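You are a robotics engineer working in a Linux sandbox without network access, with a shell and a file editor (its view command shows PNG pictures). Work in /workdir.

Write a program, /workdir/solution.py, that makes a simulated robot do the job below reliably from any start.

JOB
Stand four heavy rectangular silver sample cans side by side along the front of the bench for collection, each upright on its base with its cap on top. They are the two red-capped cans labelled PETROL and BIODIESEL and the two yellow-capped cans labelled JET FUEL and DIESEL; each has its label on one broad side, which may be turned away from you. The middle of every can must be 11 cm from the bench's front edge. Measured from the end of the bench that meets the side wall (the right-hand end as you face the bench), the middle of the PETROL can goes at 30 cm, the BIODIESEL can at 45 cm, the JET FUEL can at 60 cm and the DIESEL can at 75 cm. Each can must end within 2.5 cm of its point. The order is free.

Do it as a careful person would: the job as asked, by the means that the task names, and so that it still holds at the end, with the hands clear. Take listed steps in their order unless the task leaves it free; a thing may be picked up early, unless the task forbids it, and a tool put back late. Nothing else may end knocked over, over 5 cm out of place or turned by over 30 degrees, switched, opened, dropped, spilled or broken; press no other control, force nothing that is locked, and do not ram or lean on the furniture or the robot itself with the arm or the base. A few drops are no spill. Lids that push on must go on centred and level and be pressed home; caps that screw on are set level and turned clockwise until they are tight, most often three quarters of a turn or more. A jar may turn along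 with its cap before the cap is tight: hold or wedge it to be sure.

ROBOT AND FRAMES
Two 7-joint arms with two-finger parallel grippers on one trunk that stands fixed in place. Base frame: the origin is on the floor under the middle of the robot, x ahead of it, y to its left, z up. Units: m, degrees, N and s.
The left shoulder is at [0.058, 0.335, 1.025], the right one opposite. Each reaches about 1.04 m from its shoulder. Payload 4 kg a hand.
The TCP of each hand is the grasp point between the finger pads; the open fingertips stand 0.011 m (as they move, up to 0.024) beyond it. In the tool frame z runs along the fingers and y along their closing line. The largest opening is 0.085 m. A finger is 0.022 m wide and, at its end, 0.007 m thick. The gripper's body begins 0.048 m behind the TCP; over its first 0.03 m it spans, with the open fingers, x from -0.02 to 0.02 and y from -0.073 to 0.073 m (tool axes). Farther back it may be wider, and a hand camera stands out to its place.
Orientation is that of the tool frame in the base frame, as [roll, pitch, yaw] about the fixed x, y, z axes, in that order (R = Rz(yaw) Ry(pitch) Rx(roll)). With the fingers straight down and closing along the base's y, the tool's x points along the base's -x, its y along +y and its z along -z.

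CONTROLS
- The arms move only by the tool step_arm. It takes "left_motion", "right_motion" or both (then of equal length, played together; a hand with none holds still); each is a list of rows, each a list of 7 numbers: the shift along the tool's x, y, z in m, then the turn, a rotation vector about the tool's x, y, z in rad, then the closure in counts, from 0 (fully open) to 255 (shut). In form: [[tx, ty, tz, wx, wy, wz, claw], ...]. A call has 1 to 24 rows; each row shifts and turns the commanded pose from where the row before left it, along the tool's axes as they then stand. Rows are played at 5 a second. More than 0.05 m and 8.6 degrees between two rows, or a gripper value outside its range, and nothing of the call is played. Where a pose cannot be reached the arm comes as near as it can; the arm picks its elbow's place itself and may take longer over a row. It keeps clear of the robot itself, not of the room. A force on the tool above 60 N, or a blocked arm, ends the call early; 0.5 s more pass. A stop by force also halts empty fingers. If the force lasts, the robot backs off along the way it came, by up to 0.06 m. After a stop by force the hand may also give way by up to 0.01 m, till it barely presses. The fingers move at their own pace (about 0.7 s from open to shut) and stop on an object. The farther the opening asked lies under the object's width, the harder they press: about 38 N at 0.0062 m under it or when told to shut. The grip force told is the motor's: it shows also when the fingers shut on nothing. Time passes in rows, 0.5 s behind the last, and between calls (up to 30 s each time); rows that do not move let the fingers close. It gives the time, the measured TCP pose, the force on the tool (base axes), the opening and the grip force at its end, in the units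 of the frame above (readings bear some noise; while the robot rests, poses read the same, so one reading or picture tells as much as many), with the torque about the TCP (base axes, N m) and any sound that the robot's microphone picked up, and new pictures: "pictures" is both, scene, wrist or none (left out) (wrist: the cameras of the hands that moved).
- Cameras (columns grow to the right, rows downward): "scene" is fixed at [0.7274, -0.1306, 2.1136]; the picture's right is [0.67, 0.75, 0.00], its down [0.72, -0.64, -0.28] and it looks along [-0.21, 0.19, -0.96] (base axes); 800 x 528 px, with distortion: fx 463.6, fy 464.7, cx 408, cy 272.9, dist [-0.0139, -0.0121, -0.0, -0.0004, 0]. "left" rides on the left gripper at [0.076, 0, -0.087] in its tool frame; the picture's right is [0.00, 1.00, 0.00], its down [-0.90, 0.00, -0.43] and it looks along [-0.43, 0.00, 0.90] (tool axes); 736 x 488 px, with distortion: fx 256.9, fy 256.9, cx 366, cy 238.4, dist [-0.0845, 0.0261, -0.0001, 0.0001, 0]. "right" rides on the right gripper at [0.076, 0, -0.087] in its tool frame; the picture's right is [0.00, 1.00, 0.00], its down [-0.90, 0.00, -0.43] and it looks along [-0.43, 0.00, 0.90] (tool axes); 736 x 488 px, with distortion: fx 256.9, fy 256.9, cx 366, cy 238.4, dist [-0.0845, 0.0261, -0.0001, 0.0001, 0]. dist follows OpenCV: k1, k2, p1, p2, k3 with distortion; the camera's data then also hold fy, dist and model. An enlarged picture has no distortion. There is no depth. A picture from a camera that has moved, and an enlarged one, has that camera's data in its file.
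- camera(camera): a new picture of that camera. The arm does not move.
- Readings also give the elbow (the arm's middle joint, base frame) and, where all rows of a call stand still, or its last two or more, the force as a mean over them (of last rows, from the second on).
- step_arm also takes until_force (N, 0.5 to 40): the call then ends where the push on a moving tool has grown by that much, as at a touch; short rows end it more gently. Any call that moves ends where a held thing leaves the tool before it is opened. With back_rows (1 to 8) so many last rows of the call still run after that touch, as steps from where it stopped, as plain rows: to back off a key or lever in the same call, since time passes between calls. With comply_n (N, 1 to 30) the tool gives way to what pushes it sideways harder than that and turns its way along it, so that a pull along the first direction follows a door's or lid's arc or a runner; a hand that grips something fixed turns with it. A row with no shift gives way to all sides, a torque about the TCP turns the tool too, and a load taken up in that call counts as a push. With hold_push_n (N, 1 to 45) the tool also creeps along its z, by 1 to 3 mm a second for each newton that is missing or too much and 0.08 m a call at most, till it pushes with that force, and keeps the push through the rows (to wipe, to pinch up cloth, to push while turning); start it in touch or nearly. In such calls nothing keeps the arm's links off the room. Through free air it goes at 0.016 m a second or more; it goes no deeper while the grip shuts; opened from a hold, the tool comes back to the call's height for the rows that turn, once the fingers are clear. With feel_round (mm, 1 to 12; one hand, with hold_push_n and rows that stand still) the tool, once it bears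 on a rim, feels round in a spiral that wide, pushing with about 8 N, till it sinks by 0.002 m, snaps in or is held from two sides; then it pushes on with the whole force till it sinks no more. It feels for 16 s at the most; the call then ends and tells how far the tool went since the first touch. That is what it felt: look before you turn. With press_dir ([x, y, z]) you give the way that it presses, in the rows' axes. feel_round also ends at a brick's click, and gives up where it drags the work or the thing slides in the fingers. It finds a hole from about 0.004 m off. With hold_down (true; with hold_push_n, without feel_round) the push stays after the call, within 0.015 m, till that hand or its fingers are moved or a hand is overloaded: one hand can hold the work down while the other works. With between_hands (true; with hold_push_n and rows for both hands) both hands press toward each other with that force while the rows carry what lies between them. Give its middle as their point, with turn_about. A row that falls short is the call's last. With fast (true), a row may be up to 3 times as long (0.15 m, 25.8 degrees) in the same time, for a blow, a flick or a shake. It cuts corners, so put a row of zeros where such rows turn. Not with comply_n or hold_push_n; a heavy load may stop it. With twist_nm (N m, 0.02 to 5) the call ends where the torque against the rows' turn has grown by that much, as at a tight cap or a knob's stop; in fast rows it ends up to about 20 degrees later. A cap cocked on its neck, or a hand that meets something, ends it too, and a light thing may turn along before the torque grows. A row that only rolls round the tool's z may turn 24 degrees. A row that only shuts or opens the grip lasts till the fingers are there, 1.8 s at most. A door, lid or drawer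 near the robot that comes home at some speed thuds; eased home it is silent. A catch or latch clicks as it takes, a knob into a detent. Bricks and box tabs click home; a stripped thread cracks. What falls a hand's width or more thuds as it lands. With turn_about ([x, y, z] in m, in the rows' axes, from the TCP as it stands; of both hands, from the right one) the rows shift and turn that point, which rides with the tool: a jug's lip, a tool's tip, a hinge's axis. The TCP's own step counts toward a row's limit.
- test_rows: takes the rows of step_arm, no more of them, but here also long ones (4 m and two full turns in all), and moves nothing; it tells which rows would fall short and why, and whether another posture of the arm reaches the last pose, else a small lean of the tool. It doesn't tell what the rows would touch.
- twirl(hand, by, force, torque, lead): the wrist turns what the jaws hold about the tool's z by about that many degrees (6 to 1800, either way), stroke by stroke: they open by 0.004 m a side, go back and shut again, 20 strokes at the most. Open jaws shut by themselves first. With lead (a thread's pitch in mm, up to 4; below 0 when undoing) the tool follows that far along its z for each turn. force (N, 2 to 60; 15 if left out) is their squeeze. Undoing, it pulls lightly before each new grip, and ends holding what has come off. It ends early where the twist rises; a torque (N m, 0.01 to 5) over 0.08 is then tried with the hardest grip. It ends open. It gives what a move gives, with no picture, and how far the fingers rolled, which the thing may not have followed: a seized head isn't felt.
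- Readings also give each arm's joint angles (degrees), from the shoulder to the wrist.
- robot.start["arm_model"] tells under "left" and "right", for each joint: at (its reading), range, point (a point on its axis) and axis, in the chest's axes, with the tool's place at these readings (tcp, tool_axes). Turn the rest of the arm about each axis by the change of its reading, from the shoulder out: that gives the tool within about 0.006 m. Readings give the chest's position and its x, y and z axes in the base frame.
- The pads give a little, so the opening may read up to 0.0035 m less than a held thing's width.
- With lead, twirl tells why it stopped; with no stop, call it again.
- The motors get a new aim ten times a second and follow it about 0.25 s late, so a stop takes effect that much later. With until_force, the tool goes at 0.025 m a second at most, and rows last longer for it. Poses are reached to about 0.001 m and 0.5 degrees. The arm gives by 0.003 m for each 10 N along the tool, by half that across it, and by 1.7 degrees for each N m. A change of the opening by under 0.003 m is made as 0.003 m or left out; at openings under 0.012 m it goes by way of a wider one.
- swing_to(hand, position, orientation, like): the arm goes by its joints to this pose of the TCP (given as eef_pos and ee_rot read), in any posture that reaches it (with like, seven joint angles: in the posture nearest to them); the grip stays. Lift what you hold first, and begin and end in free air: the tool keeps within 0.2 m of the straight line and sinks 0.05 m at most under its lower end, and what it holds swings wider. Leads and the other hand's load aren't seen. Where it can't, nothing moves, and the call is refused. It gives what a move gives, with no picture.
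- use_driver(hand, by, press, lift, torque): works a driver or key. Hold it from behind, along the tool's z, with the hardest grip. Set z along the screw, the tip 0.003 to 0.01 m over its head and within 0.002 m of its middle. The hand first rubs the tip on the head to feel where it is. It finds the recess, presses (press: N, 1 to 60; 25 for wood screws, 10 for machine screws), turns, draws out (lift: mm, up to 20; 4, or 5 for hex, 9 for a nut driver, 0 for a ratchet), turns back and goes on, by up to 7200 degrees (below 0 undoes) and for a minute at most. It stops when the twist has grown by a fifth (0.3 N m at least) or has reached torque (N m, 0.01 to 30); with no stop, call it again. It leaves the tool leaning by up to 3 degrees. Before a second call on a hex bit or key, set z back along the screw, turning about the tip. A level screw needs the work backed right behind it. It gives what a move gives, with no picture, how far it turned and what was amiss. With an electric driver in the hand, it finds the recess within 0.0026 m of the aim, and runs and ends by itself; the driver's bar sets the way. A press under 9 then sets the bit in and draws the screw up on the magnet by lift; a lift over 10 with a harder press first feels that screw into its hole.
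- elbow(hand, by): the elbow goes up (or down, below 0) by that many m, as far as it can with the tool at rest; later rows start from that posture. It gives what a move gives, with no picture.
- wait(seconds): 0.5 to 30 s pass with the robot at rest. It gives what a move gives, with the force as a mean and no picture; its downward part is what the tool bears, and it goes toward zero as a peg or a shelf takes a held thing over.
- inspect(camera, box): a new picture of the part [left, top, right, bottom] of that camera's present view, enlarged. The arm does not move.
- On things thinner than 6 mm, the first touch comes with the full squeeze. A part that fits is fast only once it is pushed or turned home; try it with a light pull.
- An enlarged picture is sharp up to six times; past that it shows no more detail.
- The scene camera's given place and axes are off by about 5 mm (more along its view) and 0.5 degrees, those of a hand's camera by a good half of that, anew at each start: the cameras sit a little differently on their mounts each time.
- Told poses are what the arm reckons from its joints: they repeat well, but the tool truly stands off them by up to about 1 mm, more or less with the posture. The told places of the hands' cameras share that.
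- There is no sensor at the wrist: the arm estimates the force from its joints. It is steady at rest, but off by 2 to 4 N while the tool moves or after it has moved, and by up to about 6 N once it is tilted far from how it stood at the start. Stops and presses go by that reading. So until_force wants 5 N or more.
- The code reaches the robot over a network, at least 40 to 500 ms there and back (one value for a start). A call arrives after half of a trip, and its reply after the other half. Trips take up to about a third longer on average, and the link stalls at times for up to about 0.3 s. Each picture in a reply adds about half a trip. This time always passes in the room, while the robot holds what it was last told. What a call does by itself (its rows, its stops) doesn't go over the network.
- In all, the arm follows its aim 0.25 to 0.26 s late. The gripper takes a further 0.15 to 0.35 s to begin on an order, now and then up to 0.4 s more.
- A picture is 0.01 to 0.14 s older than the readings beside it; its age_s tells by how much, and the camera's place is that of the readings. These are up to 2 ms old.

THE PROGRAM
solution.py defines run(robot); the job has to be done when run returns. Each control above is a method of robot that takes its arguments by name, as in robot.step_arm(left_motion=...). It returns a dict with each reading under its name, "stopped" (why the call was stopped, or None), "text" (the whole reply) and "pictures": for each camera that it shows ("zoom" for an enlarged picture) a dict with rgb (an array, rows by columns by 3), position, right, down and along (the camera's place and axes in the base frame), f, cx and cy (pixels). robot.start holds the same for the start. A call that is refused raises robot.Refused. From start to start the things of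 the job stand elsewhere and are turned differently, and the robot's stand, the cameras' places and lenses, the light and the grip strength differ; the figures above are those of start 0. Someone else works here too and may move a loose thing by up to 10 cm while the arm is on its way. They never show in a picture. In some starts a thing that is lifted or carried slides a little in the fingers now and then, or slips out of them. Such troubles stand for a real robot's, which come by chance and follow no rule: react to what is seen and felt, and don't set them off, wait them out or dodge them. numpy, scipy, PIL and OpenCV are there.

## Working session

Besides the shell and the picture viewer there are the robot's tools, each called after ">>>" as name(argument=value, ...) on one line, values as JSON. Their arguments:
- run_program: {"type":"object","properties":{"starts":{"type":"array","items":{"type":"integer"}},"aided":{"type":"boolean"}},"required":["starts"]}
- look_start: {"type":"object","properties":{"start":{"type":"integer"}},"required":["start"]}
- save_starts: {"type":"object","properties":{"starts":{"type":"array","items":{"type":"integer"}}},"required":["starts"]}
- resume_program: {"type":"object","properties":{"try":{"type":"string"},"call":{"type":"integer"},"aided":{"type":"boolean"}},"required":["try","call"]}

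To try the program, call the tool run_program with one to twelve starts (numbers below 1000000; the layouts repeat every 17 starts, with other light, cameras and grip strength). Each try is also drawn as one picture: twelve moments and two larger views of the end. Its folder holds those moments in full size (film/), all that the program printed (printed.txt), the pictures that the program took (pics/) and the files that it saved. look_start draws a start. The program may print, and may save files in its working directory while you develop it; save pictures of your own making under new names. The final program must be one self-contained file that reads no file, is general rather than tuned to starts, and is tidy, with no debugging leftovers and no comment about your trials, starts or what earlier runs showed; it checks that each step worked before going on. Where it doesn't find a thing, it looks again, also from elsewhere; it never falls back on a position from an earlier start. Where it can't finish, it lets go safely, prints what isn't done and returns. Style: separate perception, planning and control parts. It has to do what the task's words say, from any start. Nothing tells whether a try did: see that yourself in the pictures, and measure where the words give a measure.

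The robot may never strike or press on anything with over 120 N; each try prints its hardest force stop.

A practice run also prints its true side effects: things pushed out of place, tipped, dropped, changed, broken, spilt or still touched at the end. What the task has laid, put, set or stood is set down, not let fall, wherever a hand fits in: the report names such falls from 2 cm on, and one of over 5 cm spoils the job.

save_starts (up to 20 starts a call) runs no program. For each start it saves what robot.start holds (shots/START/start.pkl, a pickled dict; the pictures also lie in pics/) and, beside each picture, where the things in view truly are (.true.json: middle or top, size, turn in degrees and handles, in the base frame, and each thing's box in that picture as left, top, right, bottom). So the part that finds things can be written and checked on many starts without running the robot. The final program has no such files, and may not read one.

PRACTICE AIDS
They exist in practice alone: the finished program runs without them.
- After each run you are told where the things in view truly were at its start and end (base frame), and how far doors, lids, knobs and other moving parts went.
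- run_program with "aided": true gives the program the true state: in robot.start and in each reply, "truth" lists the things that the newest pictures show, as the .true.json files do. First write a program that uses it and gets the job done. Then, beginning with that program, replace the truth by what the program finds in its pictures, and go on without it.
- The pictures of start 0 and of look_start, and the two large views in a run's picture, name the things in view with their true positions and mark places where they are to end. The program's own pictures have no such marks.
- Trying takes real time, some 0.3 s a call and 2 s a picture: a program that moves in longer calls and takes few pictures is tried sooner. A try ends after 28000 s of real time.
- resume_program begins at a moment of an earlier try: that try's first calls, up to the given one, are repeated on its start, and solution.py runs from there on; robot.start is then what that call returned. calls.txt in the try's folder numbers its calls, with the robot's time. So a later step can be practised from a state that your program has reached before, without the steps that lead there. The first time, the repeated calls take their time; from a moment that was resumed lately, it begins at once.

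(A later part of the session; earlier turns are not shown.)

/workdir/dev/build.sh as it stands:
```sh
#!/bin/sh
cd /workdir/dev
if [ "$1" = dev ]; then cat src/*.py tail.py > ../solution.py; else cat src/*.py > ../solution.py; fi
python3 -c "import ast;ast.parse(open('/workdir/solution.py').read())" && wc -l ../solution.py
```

```bash
cd /workdir/dev; ./build.sh; awk 'length>120{print FILENAME": "FNR": "length": "$0}' src/*.py; python3 -m pyflakes ../solution.py 2>&1 | head; python3 - <<'EOF'
import ast,re
s=open('/workdir/solution.py').read(); t=ast.parse(s)
names=set()
for n in ast.walk(t):
    if isinstance(n,(ast.FunctionDef,ast.ClassDef)): names.add(n.name)
    if isinstance(n,ast.Name) and isinstance(n.ctx,ast.Store): names.add(n.id)
    if isinstance(n,ast.Attribute) and isinstance(n.ctx,ast.Store): names.add(n.attr)
    if isinstance(n,ast.alias): names.add(n.asname or n.name)
    if isinstance(n,ast.arg): names.add(n.arg)
print([n for n in names if len(re.findall(r'\b'+n+r'\b',s))<2])
EOF
grep -n "open(\|truth\|pickle\|print(" ../solution.py; cat src/42_carry.py
```

```text
1368 ../solution.py
src/20_view.py: 85: 134:         return np.clip(((r - np.maximum(g, b)) / r - 0.08) / 0.32, 0, 1) * np.clip((0.5 - (g - b) / np.maximum(r - b, 1)) / 0.2, 0, 1)
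src/21_bench.py: 41: 121:     end, end_strength = peak_of(ends, line_strength(near, ends, depths, lambda grid: turned(grid[..., ::-1], yaw), seam))
src/24_labels.py: 15: 125:     in_front = any(np.linalg.norm(thing.xy - view.eye[:2]) < np.linalg.norm(can.xy - view.eye[:2]) for thing in world.things)
src/24_labels.py: 25: 126:     pixels = view.project(on_label(can, np.linspace(-0.055, 0.055, 5), [LABEL_TOP + 0.015, LABEL_FOOT + 0.01])).reshape(-1, 2)
src/24_labels.py: 45: 121:     level = [cv2.warpAffine(ink, cv2.getRotationMatrix2D(middle, degrees, 1), ink.shape[::-1]) for degrees in (-3, 0, 3)]
src/30_arm.py: 61: 124:         steps += [Pose(a.position + a.rotation @ shift * share, a.rotation @ Rotation.from_rotvec(turn * share).as_matrix())
src/30_arm.py: 108: 123:         return Pose(rotation @ self.tool.position + shift, rotation @ self.tool.rotation), np.array(points), np.array(axes)
src/31_grips.py: 17: 124:         return Pose(at_height(xy + turned(self.tcp[:2], yaw), self.tcp[2] + lift), hand_axes(yaw + self.azimuth, self.tilt))
src/31_grips.py: 46: 122:     """The pads on the cap, just clear of the can's top. Closing along the can's length, they bear its lopsided weight."""
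src/32_plan.py: 79: 126:         strain = np.array([self.arm.strain(at_height(self.grid, 0.0) + pose.position, pose.rotation[:, 2]) for pose in poses])
src/32_plan.py: 86: 123:         for step in ((1, 0, 0), (0, 1, 0), (0, 0, 1), (0, 1, 1), (0, 1, -1), (0, 2, 1), (0, 2, -1), (0, 1, 2), (0, 1, -2)):
src/32_plan.py: 89: 133:             edges.append([length[free], *(np.ravel_multi_index(ends.T, weight.shape) for ends in (index[free], index[free] + step))])
src/32_plan.py: 99: 127:             work_left(self.world, self.can, self.grid, yaw, tried) + 0.1 * standing_strain(self.arm, self.grip, self.grid, yaw)
python3.13: No module named pyflakes
['__str__']
75:def footprint(margin):
123:        return [prism(self.place(footprint(margin)), BENCH_Z, BODY_TOP + margin),
895:        body = np.column_stack([at_height(footprint(0.0), BENCH_Z), np.zeros(len(footprint(0.0)))])
1234:            print(f"{self.can}: {slip}")
1361:            print(f"{move.can if move else 'Survey'}: {trouble}")
1368:    print("Not done: " + "; ".join(amiss) if amiss else "All four cans stand on their points.")


class Slip(Trouble):
    """The can has slid in the fingers or left them, and is on the bench."""


class Carrier:
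    """Carries out one move. Whatever happens, it stands the can on the bench and brings the open hand home."""

    def __init__(self, arms, world, move):
        self.arms, self.world, self.move = arms, world, move
        self.side, self.can, self.grip = move.arm.side, move.can, move.grip
        self.track = move.track[1:]
        self.force_empty = None

    def run(self):
        try:
            self.approach()
            self.look_closely()
            for _ in range(5):
                if self.take_along():
                    return
                self.look_closely()
            raise Trouble("the can slipped again and again")
        finally:
            self.withdraw()

    def take_along(self):
        """From hovering over the can to hovering over it again. Returns whether it got to the track's end."""
        try:
            self.reach_down()
            self.pick_up()
            self.carry()
        except Slip as slip:
            print(f"{self.can}: {slip}")
        finally:
            self.put_down()
            self.rise()
        return len(self.track) == 0

    def holds(self):
        return (self.arms.claw[self.side] == SHUT
                and abs(self.arms.reading(self.side, "grip_width") - self.grip.width) < 0.006)

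    def height(self):
        """How far the hand is above where it holds a can that stands on the bench."""
        return self.arms.pose(self.side).position[2] - self.grip.tcp[2]

    def hangs_free(self):
        load = self.arms.force_at_rest(self.side) - self.force_empty
        return self.holds() and -load[2] > 0.6 * CAN_WEIGHT

    def follows_hand(self):
        """At its longest reach the arm cannot lift a can; there it draws it along the bench until it can."""
        return self.hangs_free() or (self.holds() and self.height() < LIFT / 2)

    def check_bench(self, views):
        if has_changed(views.values(), self.world):
            raise Trouble("something on the bench has moved")

    def approach(self):
        above, hover, _ = self.move.way_in()
        self.arms.go({self.side: [above]}, pictures="both")
        self.check_bench(self.arms.views())
        self.arms.go({self.side: [hover]}, pictures="both")

    def look_closely(self):
        """Take the can's exact place from the hovering hand's picture."""
        views, can = self.arms.views(), self.can
        caps = [cap for cap in find_caps(views[self.side]) if cap.colour == can.colour
                and np.linalg.norm(cap.xy - can.cap) < 0.016 and abs(wrap(cap.yaw - can.yaw, math.pi)) < 0.15]
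        if not caps or end_evidence(caps[0], can.yaw) < -CLEAR_EDGE:
            raise Trouble("the can does not stand as it was seen")
        can.yaw += wrap(caps[0].yaw - can.yaw, math.pi)
        can.xy = caps[0].xy - CAP_OFFSET * heading(can.yaw)
        if self.world.room(self.move.way_in()[-1].hand_balls(), can) < 0.001:
            raise Trouble("there is no room for the fingers")
        self.check_bench(views)

    def reach_down(self):
        self.arms.go({self.side: self.move.way_in()[1:]}, length=0.02, until_force=10, pictures="both")
        self.check_bench(self.arms.views())

    def pick_up(self):
        self.force_empty = self.arms.force_at_rest(self.side)
        self.arms.grip(self.side, SHUT)
        if not self.holds():
            raise Trouble("the fingers did not close on the can")
        self.arms.play({self.side: [self.arms.pose(self.side).shifted((LIFT + SAG) * UP)]}, length=0.005)
        if not self.follows_hand():
            raise Slip("the can did not come up")

    def carry(self):
        """Go slowly along the track, leg by leg. Stop at any touch, and go on only while the can follows."""
        for lift in [min(self.height(), LIFT)] + 9 * [LIFT]:
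            leg = self.track[:16]
            stopped = self.arms.play({self.side: [self.grip.pose(stand[:2], stand[2], lift) for stand in leg]},
                                     length=0.025, degrees=6, until_force=7, pictures="scene")
            views = self.arms.views()
            self.can.xy, self.can.yaw = self.grip.stand(self.arms.pose(self.side))
            apart = np.hypot(np.linalg.norm(leg[:, :2] - self.can.xy, axis=1), 0.06 * wrap(leg[:, 2] - self.can.yaw))
            self.track = self.track[apart.argmin() + (apart.min() < 0.005) if stopped else len(leg):]
            if not self.follows_hand():
                raise Slip("the can no longer hangs free in the fingers")
            if len(self.track) == 0:
                return
            self.check_bench(views)
        raise Trouble("the hand was stopped again and again")

    def put_down(self):
        """Lower the can until the bench takes its weight, then open the fingers."""
        for _ in range(3):
            if not self.holds() or self.height() < 0.005 or not self.hangs_free():
                break
            below = self.arms.pose(self.side).shifted(-(self.height() + 0.008) * UP)
            self.arms.play({self.side: [below]}, length=0.004, until_force=8)
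        if self.arms.claw[self.side] == SHUT and self.arms.grip(self.side, OPEN) < 0.08:
            self.arms.grip(self.side, OPEN)

    def rise(self):
        """Draw the open fingers back off the can, with pictures if it has to be taken again."""
        hover = self.grip.hover(self.arms.pose(self.side))
        self.arms.go({self.side: [hover]}, length=0.015, pictures="both" if len(self.track) else "none")

    def withdraw(self):
        self.arms.go({self.side: [self.grip.above(self.arms.pose(self.side), self.move.arm.shoulder), HOME[self.side]]})
        self.arms.swing_home()
```

```bash
cd /workdir/dev; ls; cat build.sh; wc -l src/*.py; awk 'length>120 {print FILENAME":"FNR": "$0}' src/*.py
```

```text
build.sh
common.py
ds.py
e1.py
e2.py
e3.py
e4.py
exp_labels.py
explib.py
flip.pkl
flip1.py
flip2.py
flip3.py
flip4.py
flip5.py
flipdata.py
kin.py
m0.png
m1.png
m2.png
m3.png
m4.png
mont.py
moved.py
o.png
score.py
sim.py
src
stray.pkl
stray.py
stress.log
stress.py
t1.py
t10.py
t11.py
t12.py
t13.py
t14.py
t2.py
t3.py
t4.py
t5.py
t6.py
t7.py
t8.py
t9.py
tail.py
tail_plain.py
tail_stale.py
tail_twice.py
tail_twice2.py
#!/bin/sh
cd /workdir/dev
if [ "$1" = dev ]; then cat src/*.py tail.py > ../solution.py; else cat src/*.py > ../solution.py; fi
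python3 -c "import ast;ast.parse(open('/workdir/solution.py').read())" && wc -l ../solution.py
   40 src/00_head.py
  150 src/10_geometry.py
  113 src/20_view.py
   44 src/21_bench.py
  119 src/22_cans.py
   52 src/23_things.py
   59 src/24_labels.py
   46 src/25_world.py
  150 src/30_arm.py
   55 src/31_grips.py
  194 src/32_plan.py
  106 src/40_control.py
   71 src/41_survey.py
  127 src/42_carry.py
   42 src/50_job.py
 1368 total
src/20_view.py:85:         return np.clip(((r - np.maximum(g, b)) / r - 0.08) / 0.32, 0, 1) * np.clip((0.5 - (g - b) / np.maximum(r - b, 1)) / 0.2, 0, 1)
src/21_bench.py:41:     end, end_strength = peak_of(ends, line_strength(near, ends, depths, lambda grid: turned(grid[..., ::-1], yaw), seam))
src/24_labels.py:15:     in_front = any(np.linalg.norm(thing.xy - view.eye[:2]) < np.linalg.norm(can.xy - view.eye[:2]) for thing in world.things)
src/24_labels.py:25:     pixels = view.project(on_label(can, np.linspace(-0.055, 0.055, 5), [LABEL_TOP + 0.015, LABEL_FOOT + 0.01])).reshape(-1, 2)
src/24_labels.py:45:     level = [cv2.warpAffine(ink, cv2.getRotationMatrix2D(middle, degrees, 1), ink.shape[::-1]) for degrees in (-3, 0, 3)]
src/30_arm.py:61:         steps += [Pose(a.position + a.rotation @ shift * share, a.rotation @ Rotation.from_rotvec(turn * share).as_matrix())
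src/30_arm.py:108:         return Pose(rotation @ self.tool.position + shift, rotation @ self.tool.rotation), np.array(points), np.array(axes)
src/31_grips.py:17:         return Pose(at_height(xy + turned(self.tcp[:2], yaw), self.tcp[2] + lift), hand_axes(yaw + self.azimuth, self.tilt))
src/31_grips.py:46:     """The pads on the cap, just clear of the can's top. Closing along the can's length, they bear its lopsided weight."""
src/32_plan.py:79:         strain = np.array([self.arm.strain(at_height(self.grid, 0.0) + pose.position, pose.rotation[:, 2]) for pose in poses])
src/32_plan.py:86:         for step in ((1, 0, 0), (0, 1, 0), (0, 0, 1), (0, 1, 1), (0, 1, -1), (0, 2, 1), (0, 2, -1), (0, 1, 2), (0, 1, -2)):
src/32_plan.py:89:             edges.append([length[free], *(np.ravel_multi_index(ends.T, weight.shape) for ends in (index[free], index[free] + step))])
src/32_plan.py:99:             work_left(self.world, self.can, self.grid, yaw, tried) + 0.1 * standing_strain(self.arm, self.grip, self.grid, yaw)
```

```bash
cd /workdir; sed -n 1,480p solution.py
```

```text
"""Stand four labelled sample cans in a row along the front of the bench.

Perception finds the bench, the cans, their labels and the other things in the
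pictures. Planning picks a can, a hand, a grip and a way that leads round
everything else just above the bench top. Control plays that way and checks
each step. The job repeats look - plan - move until a last look shows every can
on its point.

Units: m, N and radians, in the robot's base frame.
"""
import collections
import itertools
import math
from dataclasses import dataclass, field, replace

import cv2
import numpy as np
from scipy import ndimage, optimize, sparse
from scipy.sparse import csgraph
from scipy.spatial.transform import Rotation

# The job: each label's cap colour and its distance from the bench's wall end.
ROW = {"PETROL": ("red", 0.30), "BIODIESEL": ("red", 0.45),
       "JET FUEL": ("yellow", 0.60), "DIESEL": ("yellow", 0.75)}
ROW_DEPTH = 0.11
TOLERANCE = 0.025

# Sizes of the bench and of a can. A can's own x runs along its length, towards the cap.
BENCH_Z = 1.0
HALF_LENGTH, HALF_WIDTH = 0.055, 0.035
BODY_TOP, CAP_TOP = BENCH_Z + 0.162, BENCH_Z + 0.186
CAP_OFFSET, CAP_RADIUS, CAP_COLOURED = 0.025, 0.017, 0.0135
SEAL_HALF_WIDTH = 0.005
CAN_WEIGHT = 10.5
LABEL_FOOT, NAME_HEIGHT, LABEL_TOP = BENCH_Z + 0.045, BENCH_Z + 0.097, BENCH_Z + 0.116

# Room that is left for any other thing on the bench.
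THING_RADIUS, THING_TOP = 0.048, BENCH_Z + 0.27

UP = np.array([0.0, 0.0, 1.0])


# ---------------------------------------------------------------------------
# Geometry and what is known of the bench
# ---------------------------------------------------------------------------

def heading(angle):
    """The level unit vector(s) at an angle from the base's x."""
    return np.stack([np.cos(angle), np.sin(angle)], axis=-1)


def wrap(angle, period=2 * math.pi):
    return (angle + period / 2) % period - period / 2


def turned(xy, angle):
    """Level vectors turned about the vertical."""
    xy, c, s = np.asarray(xy), np.cos(angle), np.sin(angle)
    return np.stack([c * xy[..., 0] - s * xy[..., 1], s * xy[..., 0] + c * xy[..., 1]], axis=-1)


def at_height(xy, z):
    xy = np.asarray(xy, float)
    return np.stack(np.broadcast_arrays(xy[..., 0], xy[..., 1], z), axis=-1)


def level_grid(xs, ys):
    return np.stack(np.meshgrid(xs, ys, indexing="ij"), axis=-1)


def circle(xy, radius):
    return xy + radius * heading(np.linspace(0, 2 * math.pi, 16, endpoint=False))


def footprint(margin):
    """Points round a can's base, in its own frame."""
    corners = np.array([[1, 1], [-1, 1], [-1, -1], [1, -1], [1, 1]]) * [HALF_LENGTH + margin, HALF_WIDTH + margin]
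    return np.vstack([np.linspace(a, b, 7, endpoint=False) for a, b in zip(corners, corners[1:])])


def prism(outline, foot, top):
    return at_height(outline, np.linspace(foot, top, 6)[:, None]).reshape(-1, 3)


def gap_of(*excesses):
    """Signed distance to a solid, from how far a point lies beyond each of its bounds."""
    outside = np.sqrt(sum(np.maximum(e, 0) ** 2 for e in excesses))
    return outside + np.minimum(np.maximum.reduce(np.broadcast_arrays(*excesses)), 0)


def gap_at(outlines, z):
    """The distance at a height to upright solids, given by their tops and their level distances."""
    return np.minimum.reduce([gap_of(gap, z - top) for top, gap in outlines.items()])


@dataclass(eq=False)
class Can:
    colour: str
    xy: np.ndarray
    yaw: float
    name: str = None
    well_seen: bool = True

    def __str__(self):
        return self.name or f"A can with a {self.colour} cap"

    @property
    def cap(self):
        return self.xy + CAP_OFFSET * heading(self.yaw)

    def place(self, local):
        """Level points of the can's own frame, in the base frame."""
        return self.xy + turned(local, self.yaw)

    def outlines(self, xy):
        """The height of each upright part, with the level distance to it."""
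        x, y = np.moveaxis(turned(xy - self.xy, -self.yaw), -1, 0)
        return [(BODY_TOP, gap_of(abs(x) - HALF_LENGTH, abs(y) - HALF_WIDTH)),
                (CAP_TOP, np.hypot(x - CAP_OFFSET, y) - CAP_RADIUS)]

    def hulls(self, margin):
        """Clouds of points whose convex hulls enclose the can."""
        return [prism(self.place(footprint(margin)), BENCH_Z, BODY_TOP + margin),
                prism(circle(self.cap, CAP_RADIUS + margin), BODY_TOP, CAP_TOP + margin)]

    def hides(self, eye, points):
        """Whether the can's body stands between an eye and these points."""
        origin = np.append(turned(eye[:2] - self.xy, -self.yaw), eye[2])
        ray = at_height(turned(points[..., :2] - eye[:2], -self.yaw), points[..., 2] - eye[2]) + 1e-9
        a = (np.array([-HALF_LENGTH, -HALF_WIDTH, BENCH_Z]) - origin) / ray
        b = (np.array([HALF_LENGTH, HALF_WIDTH, BODY_TOP]) - origin) / ray
        enter, leave = np.minimum(a, b).max(-1), np.maximum(a, b).min(-1)
        return (enter < leave) & (enter < 1) & (leave > 0)


@dataclass(eq=False)
class Thing:
    """Anything else that stands on the bench, as an upright cylinder round it."""
    xy: np.ndarray

    def outlines(self, xy):
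        return [(THING_TOP, np.linalg.norm(xy - self.xy, axis=-1) - THING_RADIUS)]

    def hulls(self, margin):
        return [prism(circle(self.xy, THING_RADIUS + margin), BENCH_Z, THING_TOP + margin)]


@dataclass
class Bench:
    """The front corner at the side wall, and the way that leads into the bench from its front edge."""
    corner: np.ndarray
    yaw: float

    def local(self, xy):
        """[distance from the front edge, distance from the wall end]."""
        return turned(xy - self.corner, -self.yaw)

    def place(self, local):
        return self.corner + turned(local, self.yaw)

    def goal(self, name):
        return self.place([ROW_DEPTH, ROW[name][1]])


@dataclass
class World:
    """What a survey has found; stray is the area of colour that it left unexplained."""
    bench: Bench
    cans: list = field(default_factory=list)
    things: list = field(default_factory=list)
    stray: float = 0.0

    def miss(self, can):
        """How far a can stands from its point."""
        return math.inf if can.name is None else float(np.linalg.norm(can.xy - self.bench.goal(can.name)))

    def others(self, can=None):
        return [other for other in self.cans + self.things if other is not can]

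    def outlines(self, xy, can):
        """By height, the level distance to the nearest thing of that height: the wall and all but one can."""
        nearest = {math.inf: self.bench.local(xy)[..., 1]}
        for other in self.others(can):
            for top, gap in other.outlines(xy):
                nearest[top] = np.minimum(nearest.get(top, math.inf), gap)
        return nearest

    def room(self, balls, can):
        """The least gap between balls [x, y, z, radius] and the wall or anything but this can."""
        return float((gap_at(self.outlines(balls[:, :2], can), balls[:, 2]) - balls[:, 3]).min())


# ---------------------------------------------------------------------------
# Perception
# ---------------------------------------------------------------------------

# Outline of the open gripper as its own camera sees it, in tangents of the view angle.
GRIPPER_OUTLINE = np.array([[-1.8, 1.3], [-1.8, 1.0], [-1.0, 0.38], [-0.78, 0.33], [-0.48, 0.08], [-0.28, 0.08],
                            [-0.28, 0.56], [0.28, 0.56], [0.28, 0.08], [0.48, 0.08], [0.78, 0.33],
                            [1.0, 0.38], [1.8, 1.0], [1.8, 1.3]])
# Outline of an open fingertip, in the tool's frame.
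FINGERTIP = np.array([[0.0106, 0.0496, -0.002], [0.0106, 0.0496, 0.0088], [0.0106, 0.0426, 0.0088],
                      [-0.0114, 0.0426, 0.0088], [-0.0114, 0.0426, -0.014]])


class View:
    """One picture, its colours balanced, with the camera that took it."""

    def __init__(self, picture, on_hand, shift=(0.0, 0.0, 0.0)):
        self.on_hand = on_hand
        self.axes = np.array([picture[k] for k in ("right", "down", "along")], float)
        self.eye = np.array(picture["position"], float) + shift @ self.axes
        self.focal = np.array([picture["f"], picture.get("fy", picture["f"])], float)
        self.centre = np.array([picture["cx"], picture["cy"]], float)
        self.dist = np.array(picture.get("dist", np.zeros(5)), float)
        rgb = np.asarray(picture["rgb"], np.float32)
        self.size = np.array(rgb.shape[1::-1])
        pixels = rgb[::4, ::4].reshape(-1, 3)
        lit = pixels[pixels.mean(1) >= np.percentile(pixels.mean(1), 35)] + 1
        self.rgb = rgb / np.median(lit / lit.mean(1, keepdims=True), axis=0)
        self.grey = self.rgb.mean(2)
        self.level = float(np.median(lit.mean(1)))
        self.clear = np.ones(rgb.shape[:2], np.float32)
        if on_hand:
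            outline = np.clip(self.distort(GRIPPER_OUTLINE), -30000, 30000)
            cv2.fillPoly(self.clear, [outline.round().astype(np.int32)], 0.0)

    def distort(self, tangents):
        k1, k2, p1, p2, k3 = self.dist
        x, y = tangents[..., 0], tangents[..., 1]
        r2 = x * x + y * y
        radial = 1 + r2 * (k1 + r2 * (k2 + r2 * k3))
        bent = np.stack([x * radial + 2 * p1 * x * y + p2 * (r2 + 2 * x * x),
                         y * radial + 2 * p2 * x * y + p1 * (r2 + 2 * y * y)], axis=-1)
        return bent * self.focal + self.centre

    def project(self, points):
        """Pixels of base-frame points; far outside the picture for what the lens cannot see."""
        local = (points - self.eye) @ self.axes.T
        tangents = local[..., :2] / np.maximum(local[..., 2:], 1e-4)
        widest = 1.3 * np.linalg.norm((abs(self.centre - self.size / 2) + self.size / 2) / self.focal)
        return np.where(np.linalg.norm(tangents, axis=-1, keepdims=True) < widest, self.distort(tangents), -1e4)

    def sample(self, image, points):
        """The image's values where these points appear."""
        pixels = self.project(points).astype(np.float32)
        maps = pixels.reshape(-1, pixels.shape[-2], 2)
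        values = cv2.remap(image, maps[..., 0], maps[..., 1], cv2.INTER_LINEAR)
        return values.reshape(points.shape[:-1] + image.shape[2:])

    def sees(self, points):
        return self.sample(self.clear, points) > 0.99

    def beside(self, hulls):
        """1 for the pixels that show neither the gripper nor any of these convex hulls."""
        mask = self.clear.copy()
        for hull in hulls:
            pixels = self.project(hull)
            pixels = pixels[pixels[:, 0] > -1e4].round().astype(np.int32)
            if len(pixels) > 2:
                cv2.fillConvexPoly(mask, cv2.convexHull(pixels), 0.0)
        return mask

    def doubt(self, point):
        """The level error to expect in a place that is taken from this picture."""
        offset = point - self.eye
        distance = np.linalg.norm(offset)
        return (0.002 + 0.007 * distance) * distance / max(-offset[2], 0.05)


def colour_map(rgb, colour):
    """How surely each pixel has a cap's colour, from 0 to 1."""
    r, g, b = np.moveaxis(rgb, -1, 0) + 4
    if colour == "red":
        return np.clip(((r - np.maximum(g, b)) / r - 0.08) / 0.32, 0, 1) * np.clip((0.5 - (g - b) / np.maximum(r - b, 1)) / 0.2, 0, 1)
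    return np.clip(((g - b) / r - 0.10) / 0.32, 0, 1) * np.clip(((g - b) / np.maximum(r - b, 1) - 0.4) / 0.2, 0, 1)


def mount_shift(views, position, rotation):
    """How far a hand's camera truly sits from its told place, in its own axes.

    The open fingertips show it. The tool's pose is that of the first view.
    """
    view = views[0]
    shade = np.mean([np.log(v.grey + 10) for v in views], axis=0).astype(np.float32)
    along = np.linspace(0.15, 0.85, 6)[:, None]
    edges, outward = [], []
    for side in (1, -1):
        corners = position + FINGERTIP * [1, side, 1] @ rotation.T
        for a, b in zip(corners, corners[1:]):
            normal = np.cross(b - a, a - view.eye)
            normal *= np.sign(normal @ (a - corners.mean(0))) / np.linalg.norm(normal)
            edges.append(a + along * (b - a))
            outward.append(np.tile(normal, (len(along), 1)))
    edges, outward = np.vstack(edges), np.vstack(outward)
    shift = np.zeros(3)
    for step, count in ((0.001, 11), (0.00025, 5)):
        steps = np.arange(-count, count + 1) * step
        shifts = shift + np.array(list(itertools.product(steps, repeat=3)))
        points, width = edges - (shifts @ view.axes)[:, None], max(step, 0.0006) * outward
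        contrast = view.sample(shade, points + width) - view.sample(shade, points - width)
        shift = shifts[np.clip(contrast, -0.7, 0.7).mean(1).argmax()]
    return shift


SEAM_SHADOW = 0.005


def line_strength(views, offsets, spots, place, response):
    """For each offset, how clearly all pictures show a line through place(offset, spots)."""
    total, weight = np.zeros(len(offsets)), np.full(len(offsets), 1e-9)
    for view in views:
        points = at_height(place(level_grid(offsets, spots)), BENCH_Z)
        seen = ndimage.minimum_filter1d(view.sees(points), 15, axis=0)
        answer = np.clip(response(np.log(view.sample(view.grey, points) + 10)), -0.05, 0.15)
        trust = 1.0 if view.on_hand else 0.3
        total += trust * (answer * seen).sum(1)
        weight += trust * seen.sum(1)
    return total / (weight + 0.5 * len(spots))


def peak_of(offsets, strength):
    """The middle of the highest peak, and its height."""
    top = strength.argmax()
    peaks, _ = ndimage.label(strength >= 0.6 * strength[top])
    return np.average(offsets, weights=(peaks == peaks[top]) * np.maximum(strength, 1e-9)), strength[top]


def find_bench(views):
    """The bench from its front edge, seen from above, and from the dark seam at the side wall."""
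    def step_up(shade):
        return ndimage.gaussian_filter1d(shade, 1.5, axis=0, order=1) * 4

    def seam(shade):
        return ndimage.gaussian_filter1d(shade, 8, axis=0) - ndimage.gaussian_filter1d(shade, 2, axis=0)

    above = [v for v in views if v.eye[0] > 0.48 or not v.on_hand]
    xs, ys = np.arange(0.33, 0.65, 0.001), np.arange(-0.40, 0.60, 0.01)
    edges = [(*peak_of(xs, line_strength(above, xs, ys, lambda grid: turned(grid, yaw), step_up)), yaw)
             for yaw in np.radians(np.arange(-6, 6.1, 0.25))]
    front, front_strength, yaw = max(edges, key=lambda edge: edge[1])
    ends, depths = np.arange(-0.90, -0.36, 0.001), front + np.arange(0.03, 0.35, 0.005)
    near = [v for v in views if v.eye[1] < -0.15 or not v.on_hand]
    end, end_strength = peak_of(ends, line_strength(near, ends, depths, lambda grid: turned(grid[..., ::-1], yaw), seam))
    if front_strength < 0.03 or end_strength < 0.015:
        return None
    return Bench(turned([front, end - SEAM_SHADOW], yaw), yaw)


CLEAR_EDGE = 0.06


@dataclass(eq=False)
class Sighting:
    """A cap in one picture. Its seal gives the can's yaw but for half a turn."""
    view: View
    colour: str
    xy: np.ndarray
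    yaw: float
    fit: float

    @property
    def doubt(self):
        return self.view.doubt(at_height(self.xy, CAP_TOP))


def cap_picture(grid, eye, xy, yaw, blur):
    """Where a cap shows its colour, on a grid in the plane of its top."""
    offset, ray = grid - xy, (grid - eye[:2]) * CAP_COLOURED / (eye[2] - CAP_TOP)
    reach = np.maximum((ray * ray).sum(-1), 1e-12)
    nearest = -(offset * ray).sum(-1) / reach
    miss = np.linalg.norm(offset + np.clip(nearest, 0, 1)[..., None] * ray, axis=-1)
    chord = np.sqrt(np.maximum(nearest ** 2 - ((offset * offset).sum(-1) - CAP_RADIUS ** 2) / reach, 0))
    hit = offset + np.clip(nearest - chord, 0, 1)[..., None] * ray
    off_seal = abs(hit @ heading(yaw)) - SEAL_HALF_WIDTH
    return (1 + np.tanh((CAP_RADIUS - miss) / blur)) * (1 + np.tanh(off_seal / blur)) / 4


def fit_cap(view, colour, coloured, guess):
    """Fit the picture of a cap to a coloured patch; None where too little of it is in view."""
    steps = np.arange(-0.042, 0.0421, 0.0015)
    grid = guess + level_grid(steps, steps)
    points = at_height(grid, CAP_TOP)
    seen, observed = view.sees(points), view.sample(coloured, points)
    grid, observed = grid[seen], observed[seen]
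    if observed.sum() < 60:
        return None

    def misfit(pose, blur, every=1):
        model = cap_picture(grid[::every], view.eye, guess + pose[:2] * 0.01, pose[2], blur)
        gain = np.clip(model @ observed[::every] / max(model @ model, 1e-9), 0.6, 1.1)
        return gain * model - observed[::every]

    starts = [np.array([0.0, 0.0, yaw]) for yaw in np.arange(0, math.pi, math.pi / 8)]
    start = min(starts, key=lambda pose: (misfit(pose, 0.003, 2) ** 2).sum())
    rough = optimize.least_squares(misfit, start, args=(0.003, 2), max_nfev=12, ftol=1e-3).x
    blur = max(0.001, 1.1 * np.linalg.norm(at_height(guess, CAP_TOP) - view.eye) / view.focal[0])
    pose = optimize.least_squares(misfit, rough, args=(blur,), max_nfev=12, ftol=1e-3).x
    xy = guess + pose[:2] * 0.01
    if view.sees(at_height(circle(xy, CAP_RADIUS), CAP_TOP)).mean() < 0.8:
        return None
    model = cap_picture(grid, view.eye, xy, pose[2], blur)
    near = np.linalg.norm(grid - xy, axis=-1) < CAP_RADIUS + 0.010
    if model[near].std() < 1e-3 or observed[near].std() < 1e-3:
        return None
    return Sighting(view, colour, xy, pose[2], float(np.corrcoef(model[near], observed[near])[0, 1]))


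def find_caps(view):
    """All red and yellow caps in a picture that look as they would on upright cans."""
    step = 0.003
    grid = level_grid(np.arange(0.35, 1.15, step), np.arange(-0.75, 0.85, step))
    points = at_height(grid, CAP_TOP)
    found = []
    for colour in ("red", "yellow"):
        coloured = colour_map(view.rgb, colour) * view.clear
        share = cv2.GaussianBlur(view.sample(coloured, points), (0, 0), 0.6 * CAP_RADIUS / step)
        peaks = np.argwhere((share > 0.25) & (share == ndimage.maximum_filter(share, 9)))
        for i, j in sorted(peaks, key=lambda peak: -share[tuple(peak)])[:12]:
            lean = (grid[i, j] - view.eye[:2]) * CAP_COLOURED / (view.eye[2] - CAP_TOP)
            cap = fit_cap(view, colour, coloured, grid[i, j] + lean / 2)
            if cap and cap.fit > 0.85 and all(np.linalg.norm(cap.xy - other.xy) > 0.02 for other in found):
                found.append(cap)
    return [cap for cap in found if cap.doubt < 0.016]


def end_evidence(cap, yaw):
    """How much more of an edge crosses the can's top ahead of its cap than behind it.

    The cap sits near the end that the can's yaw points to; behind it the top runs on smoothly.
    """
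    view = cap.view
    clear = view.beside([prism(circle(cap.xy, CAP_RADIUS + 0.005), BODY_TOP, CAP_TOP)])
    ahead = turned(level_grid(np.arange(0.02, 0.06, 0.001), np.linspace(-0.027, 0.027, 19)), yaw)
    edges = []
    for points in at_height(cap.xy + np.array([ahead, -ahead]), BODY_TOP - 0.002):
        shade, seen = np.log(view.sample(view.grey, points) + 10), view.sample(clear, points) > 0.99
        steps, seen = np.minimum(abs(shade[4:] - shade[:-4]), 0.2), seen[4:] & seen[:-4]
        if (seen.sum(1) >= 3).mean() <= 0.5:
            return 0.0
        edges.append(((steps * seen).sum(1) / np.maximum(seen.sum(1), 4)).max())
    return float(edges[0] - edges[1])


def can_from(sightings):
    """The can under a cap that one or more pictures show."""
    weights = np.array([s.doubt for s in sightings]) ** -2
    cap = np.average([s.xy for s in sightings], axis=0, weights=weights)
    yaw = np.angle(weights @ np.exp(2j * np.array([s.yaw for s in sightings]))) / 2
    evidence = sum(end_evidence(s, yaw) for s in sightings)
    yaw = wrap(yaw if evidence >= 0 else yaw + math.pi)
    return Can(sightings[0].colour, cap - CAP_OFFSET * heading(yaw), yaw, well_seen=abs(evidence) > CLEAR_EDGE)


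def group_caps(sightings):
    """Sightings of the same cap, best first."""
    groups = []
    for cap in sorted(sightings, key=lambda s: s.doubt):
        for group in groups:
            first = group[0]
            if first.colour == cap.colour and np.linalg.norm(first.xy - cap.xy) < 0.008 + 0.9 * cap.doubt:
                group.append(cap)
                break
        else:
            groups.append([cap])
    return groups


STRAY_AREA = 0.0004


def tint_of(view):
    """Each pixel's saturation, and its brightness as a share of the picture's usual one."""
    rgb = cv2.GaussianBlur(view.rgb, (0, 0), 1.0)
    high, low = rgb.max(2), rgb.min(2)
    return (high - low) / (high + 0.12 * view.level), high / view.level


def widened(mask, pixels):
    return cv2.dilate(mask.astype(np.uint8), np.ones((pixels, pixels), np.uint8)) > 0
```

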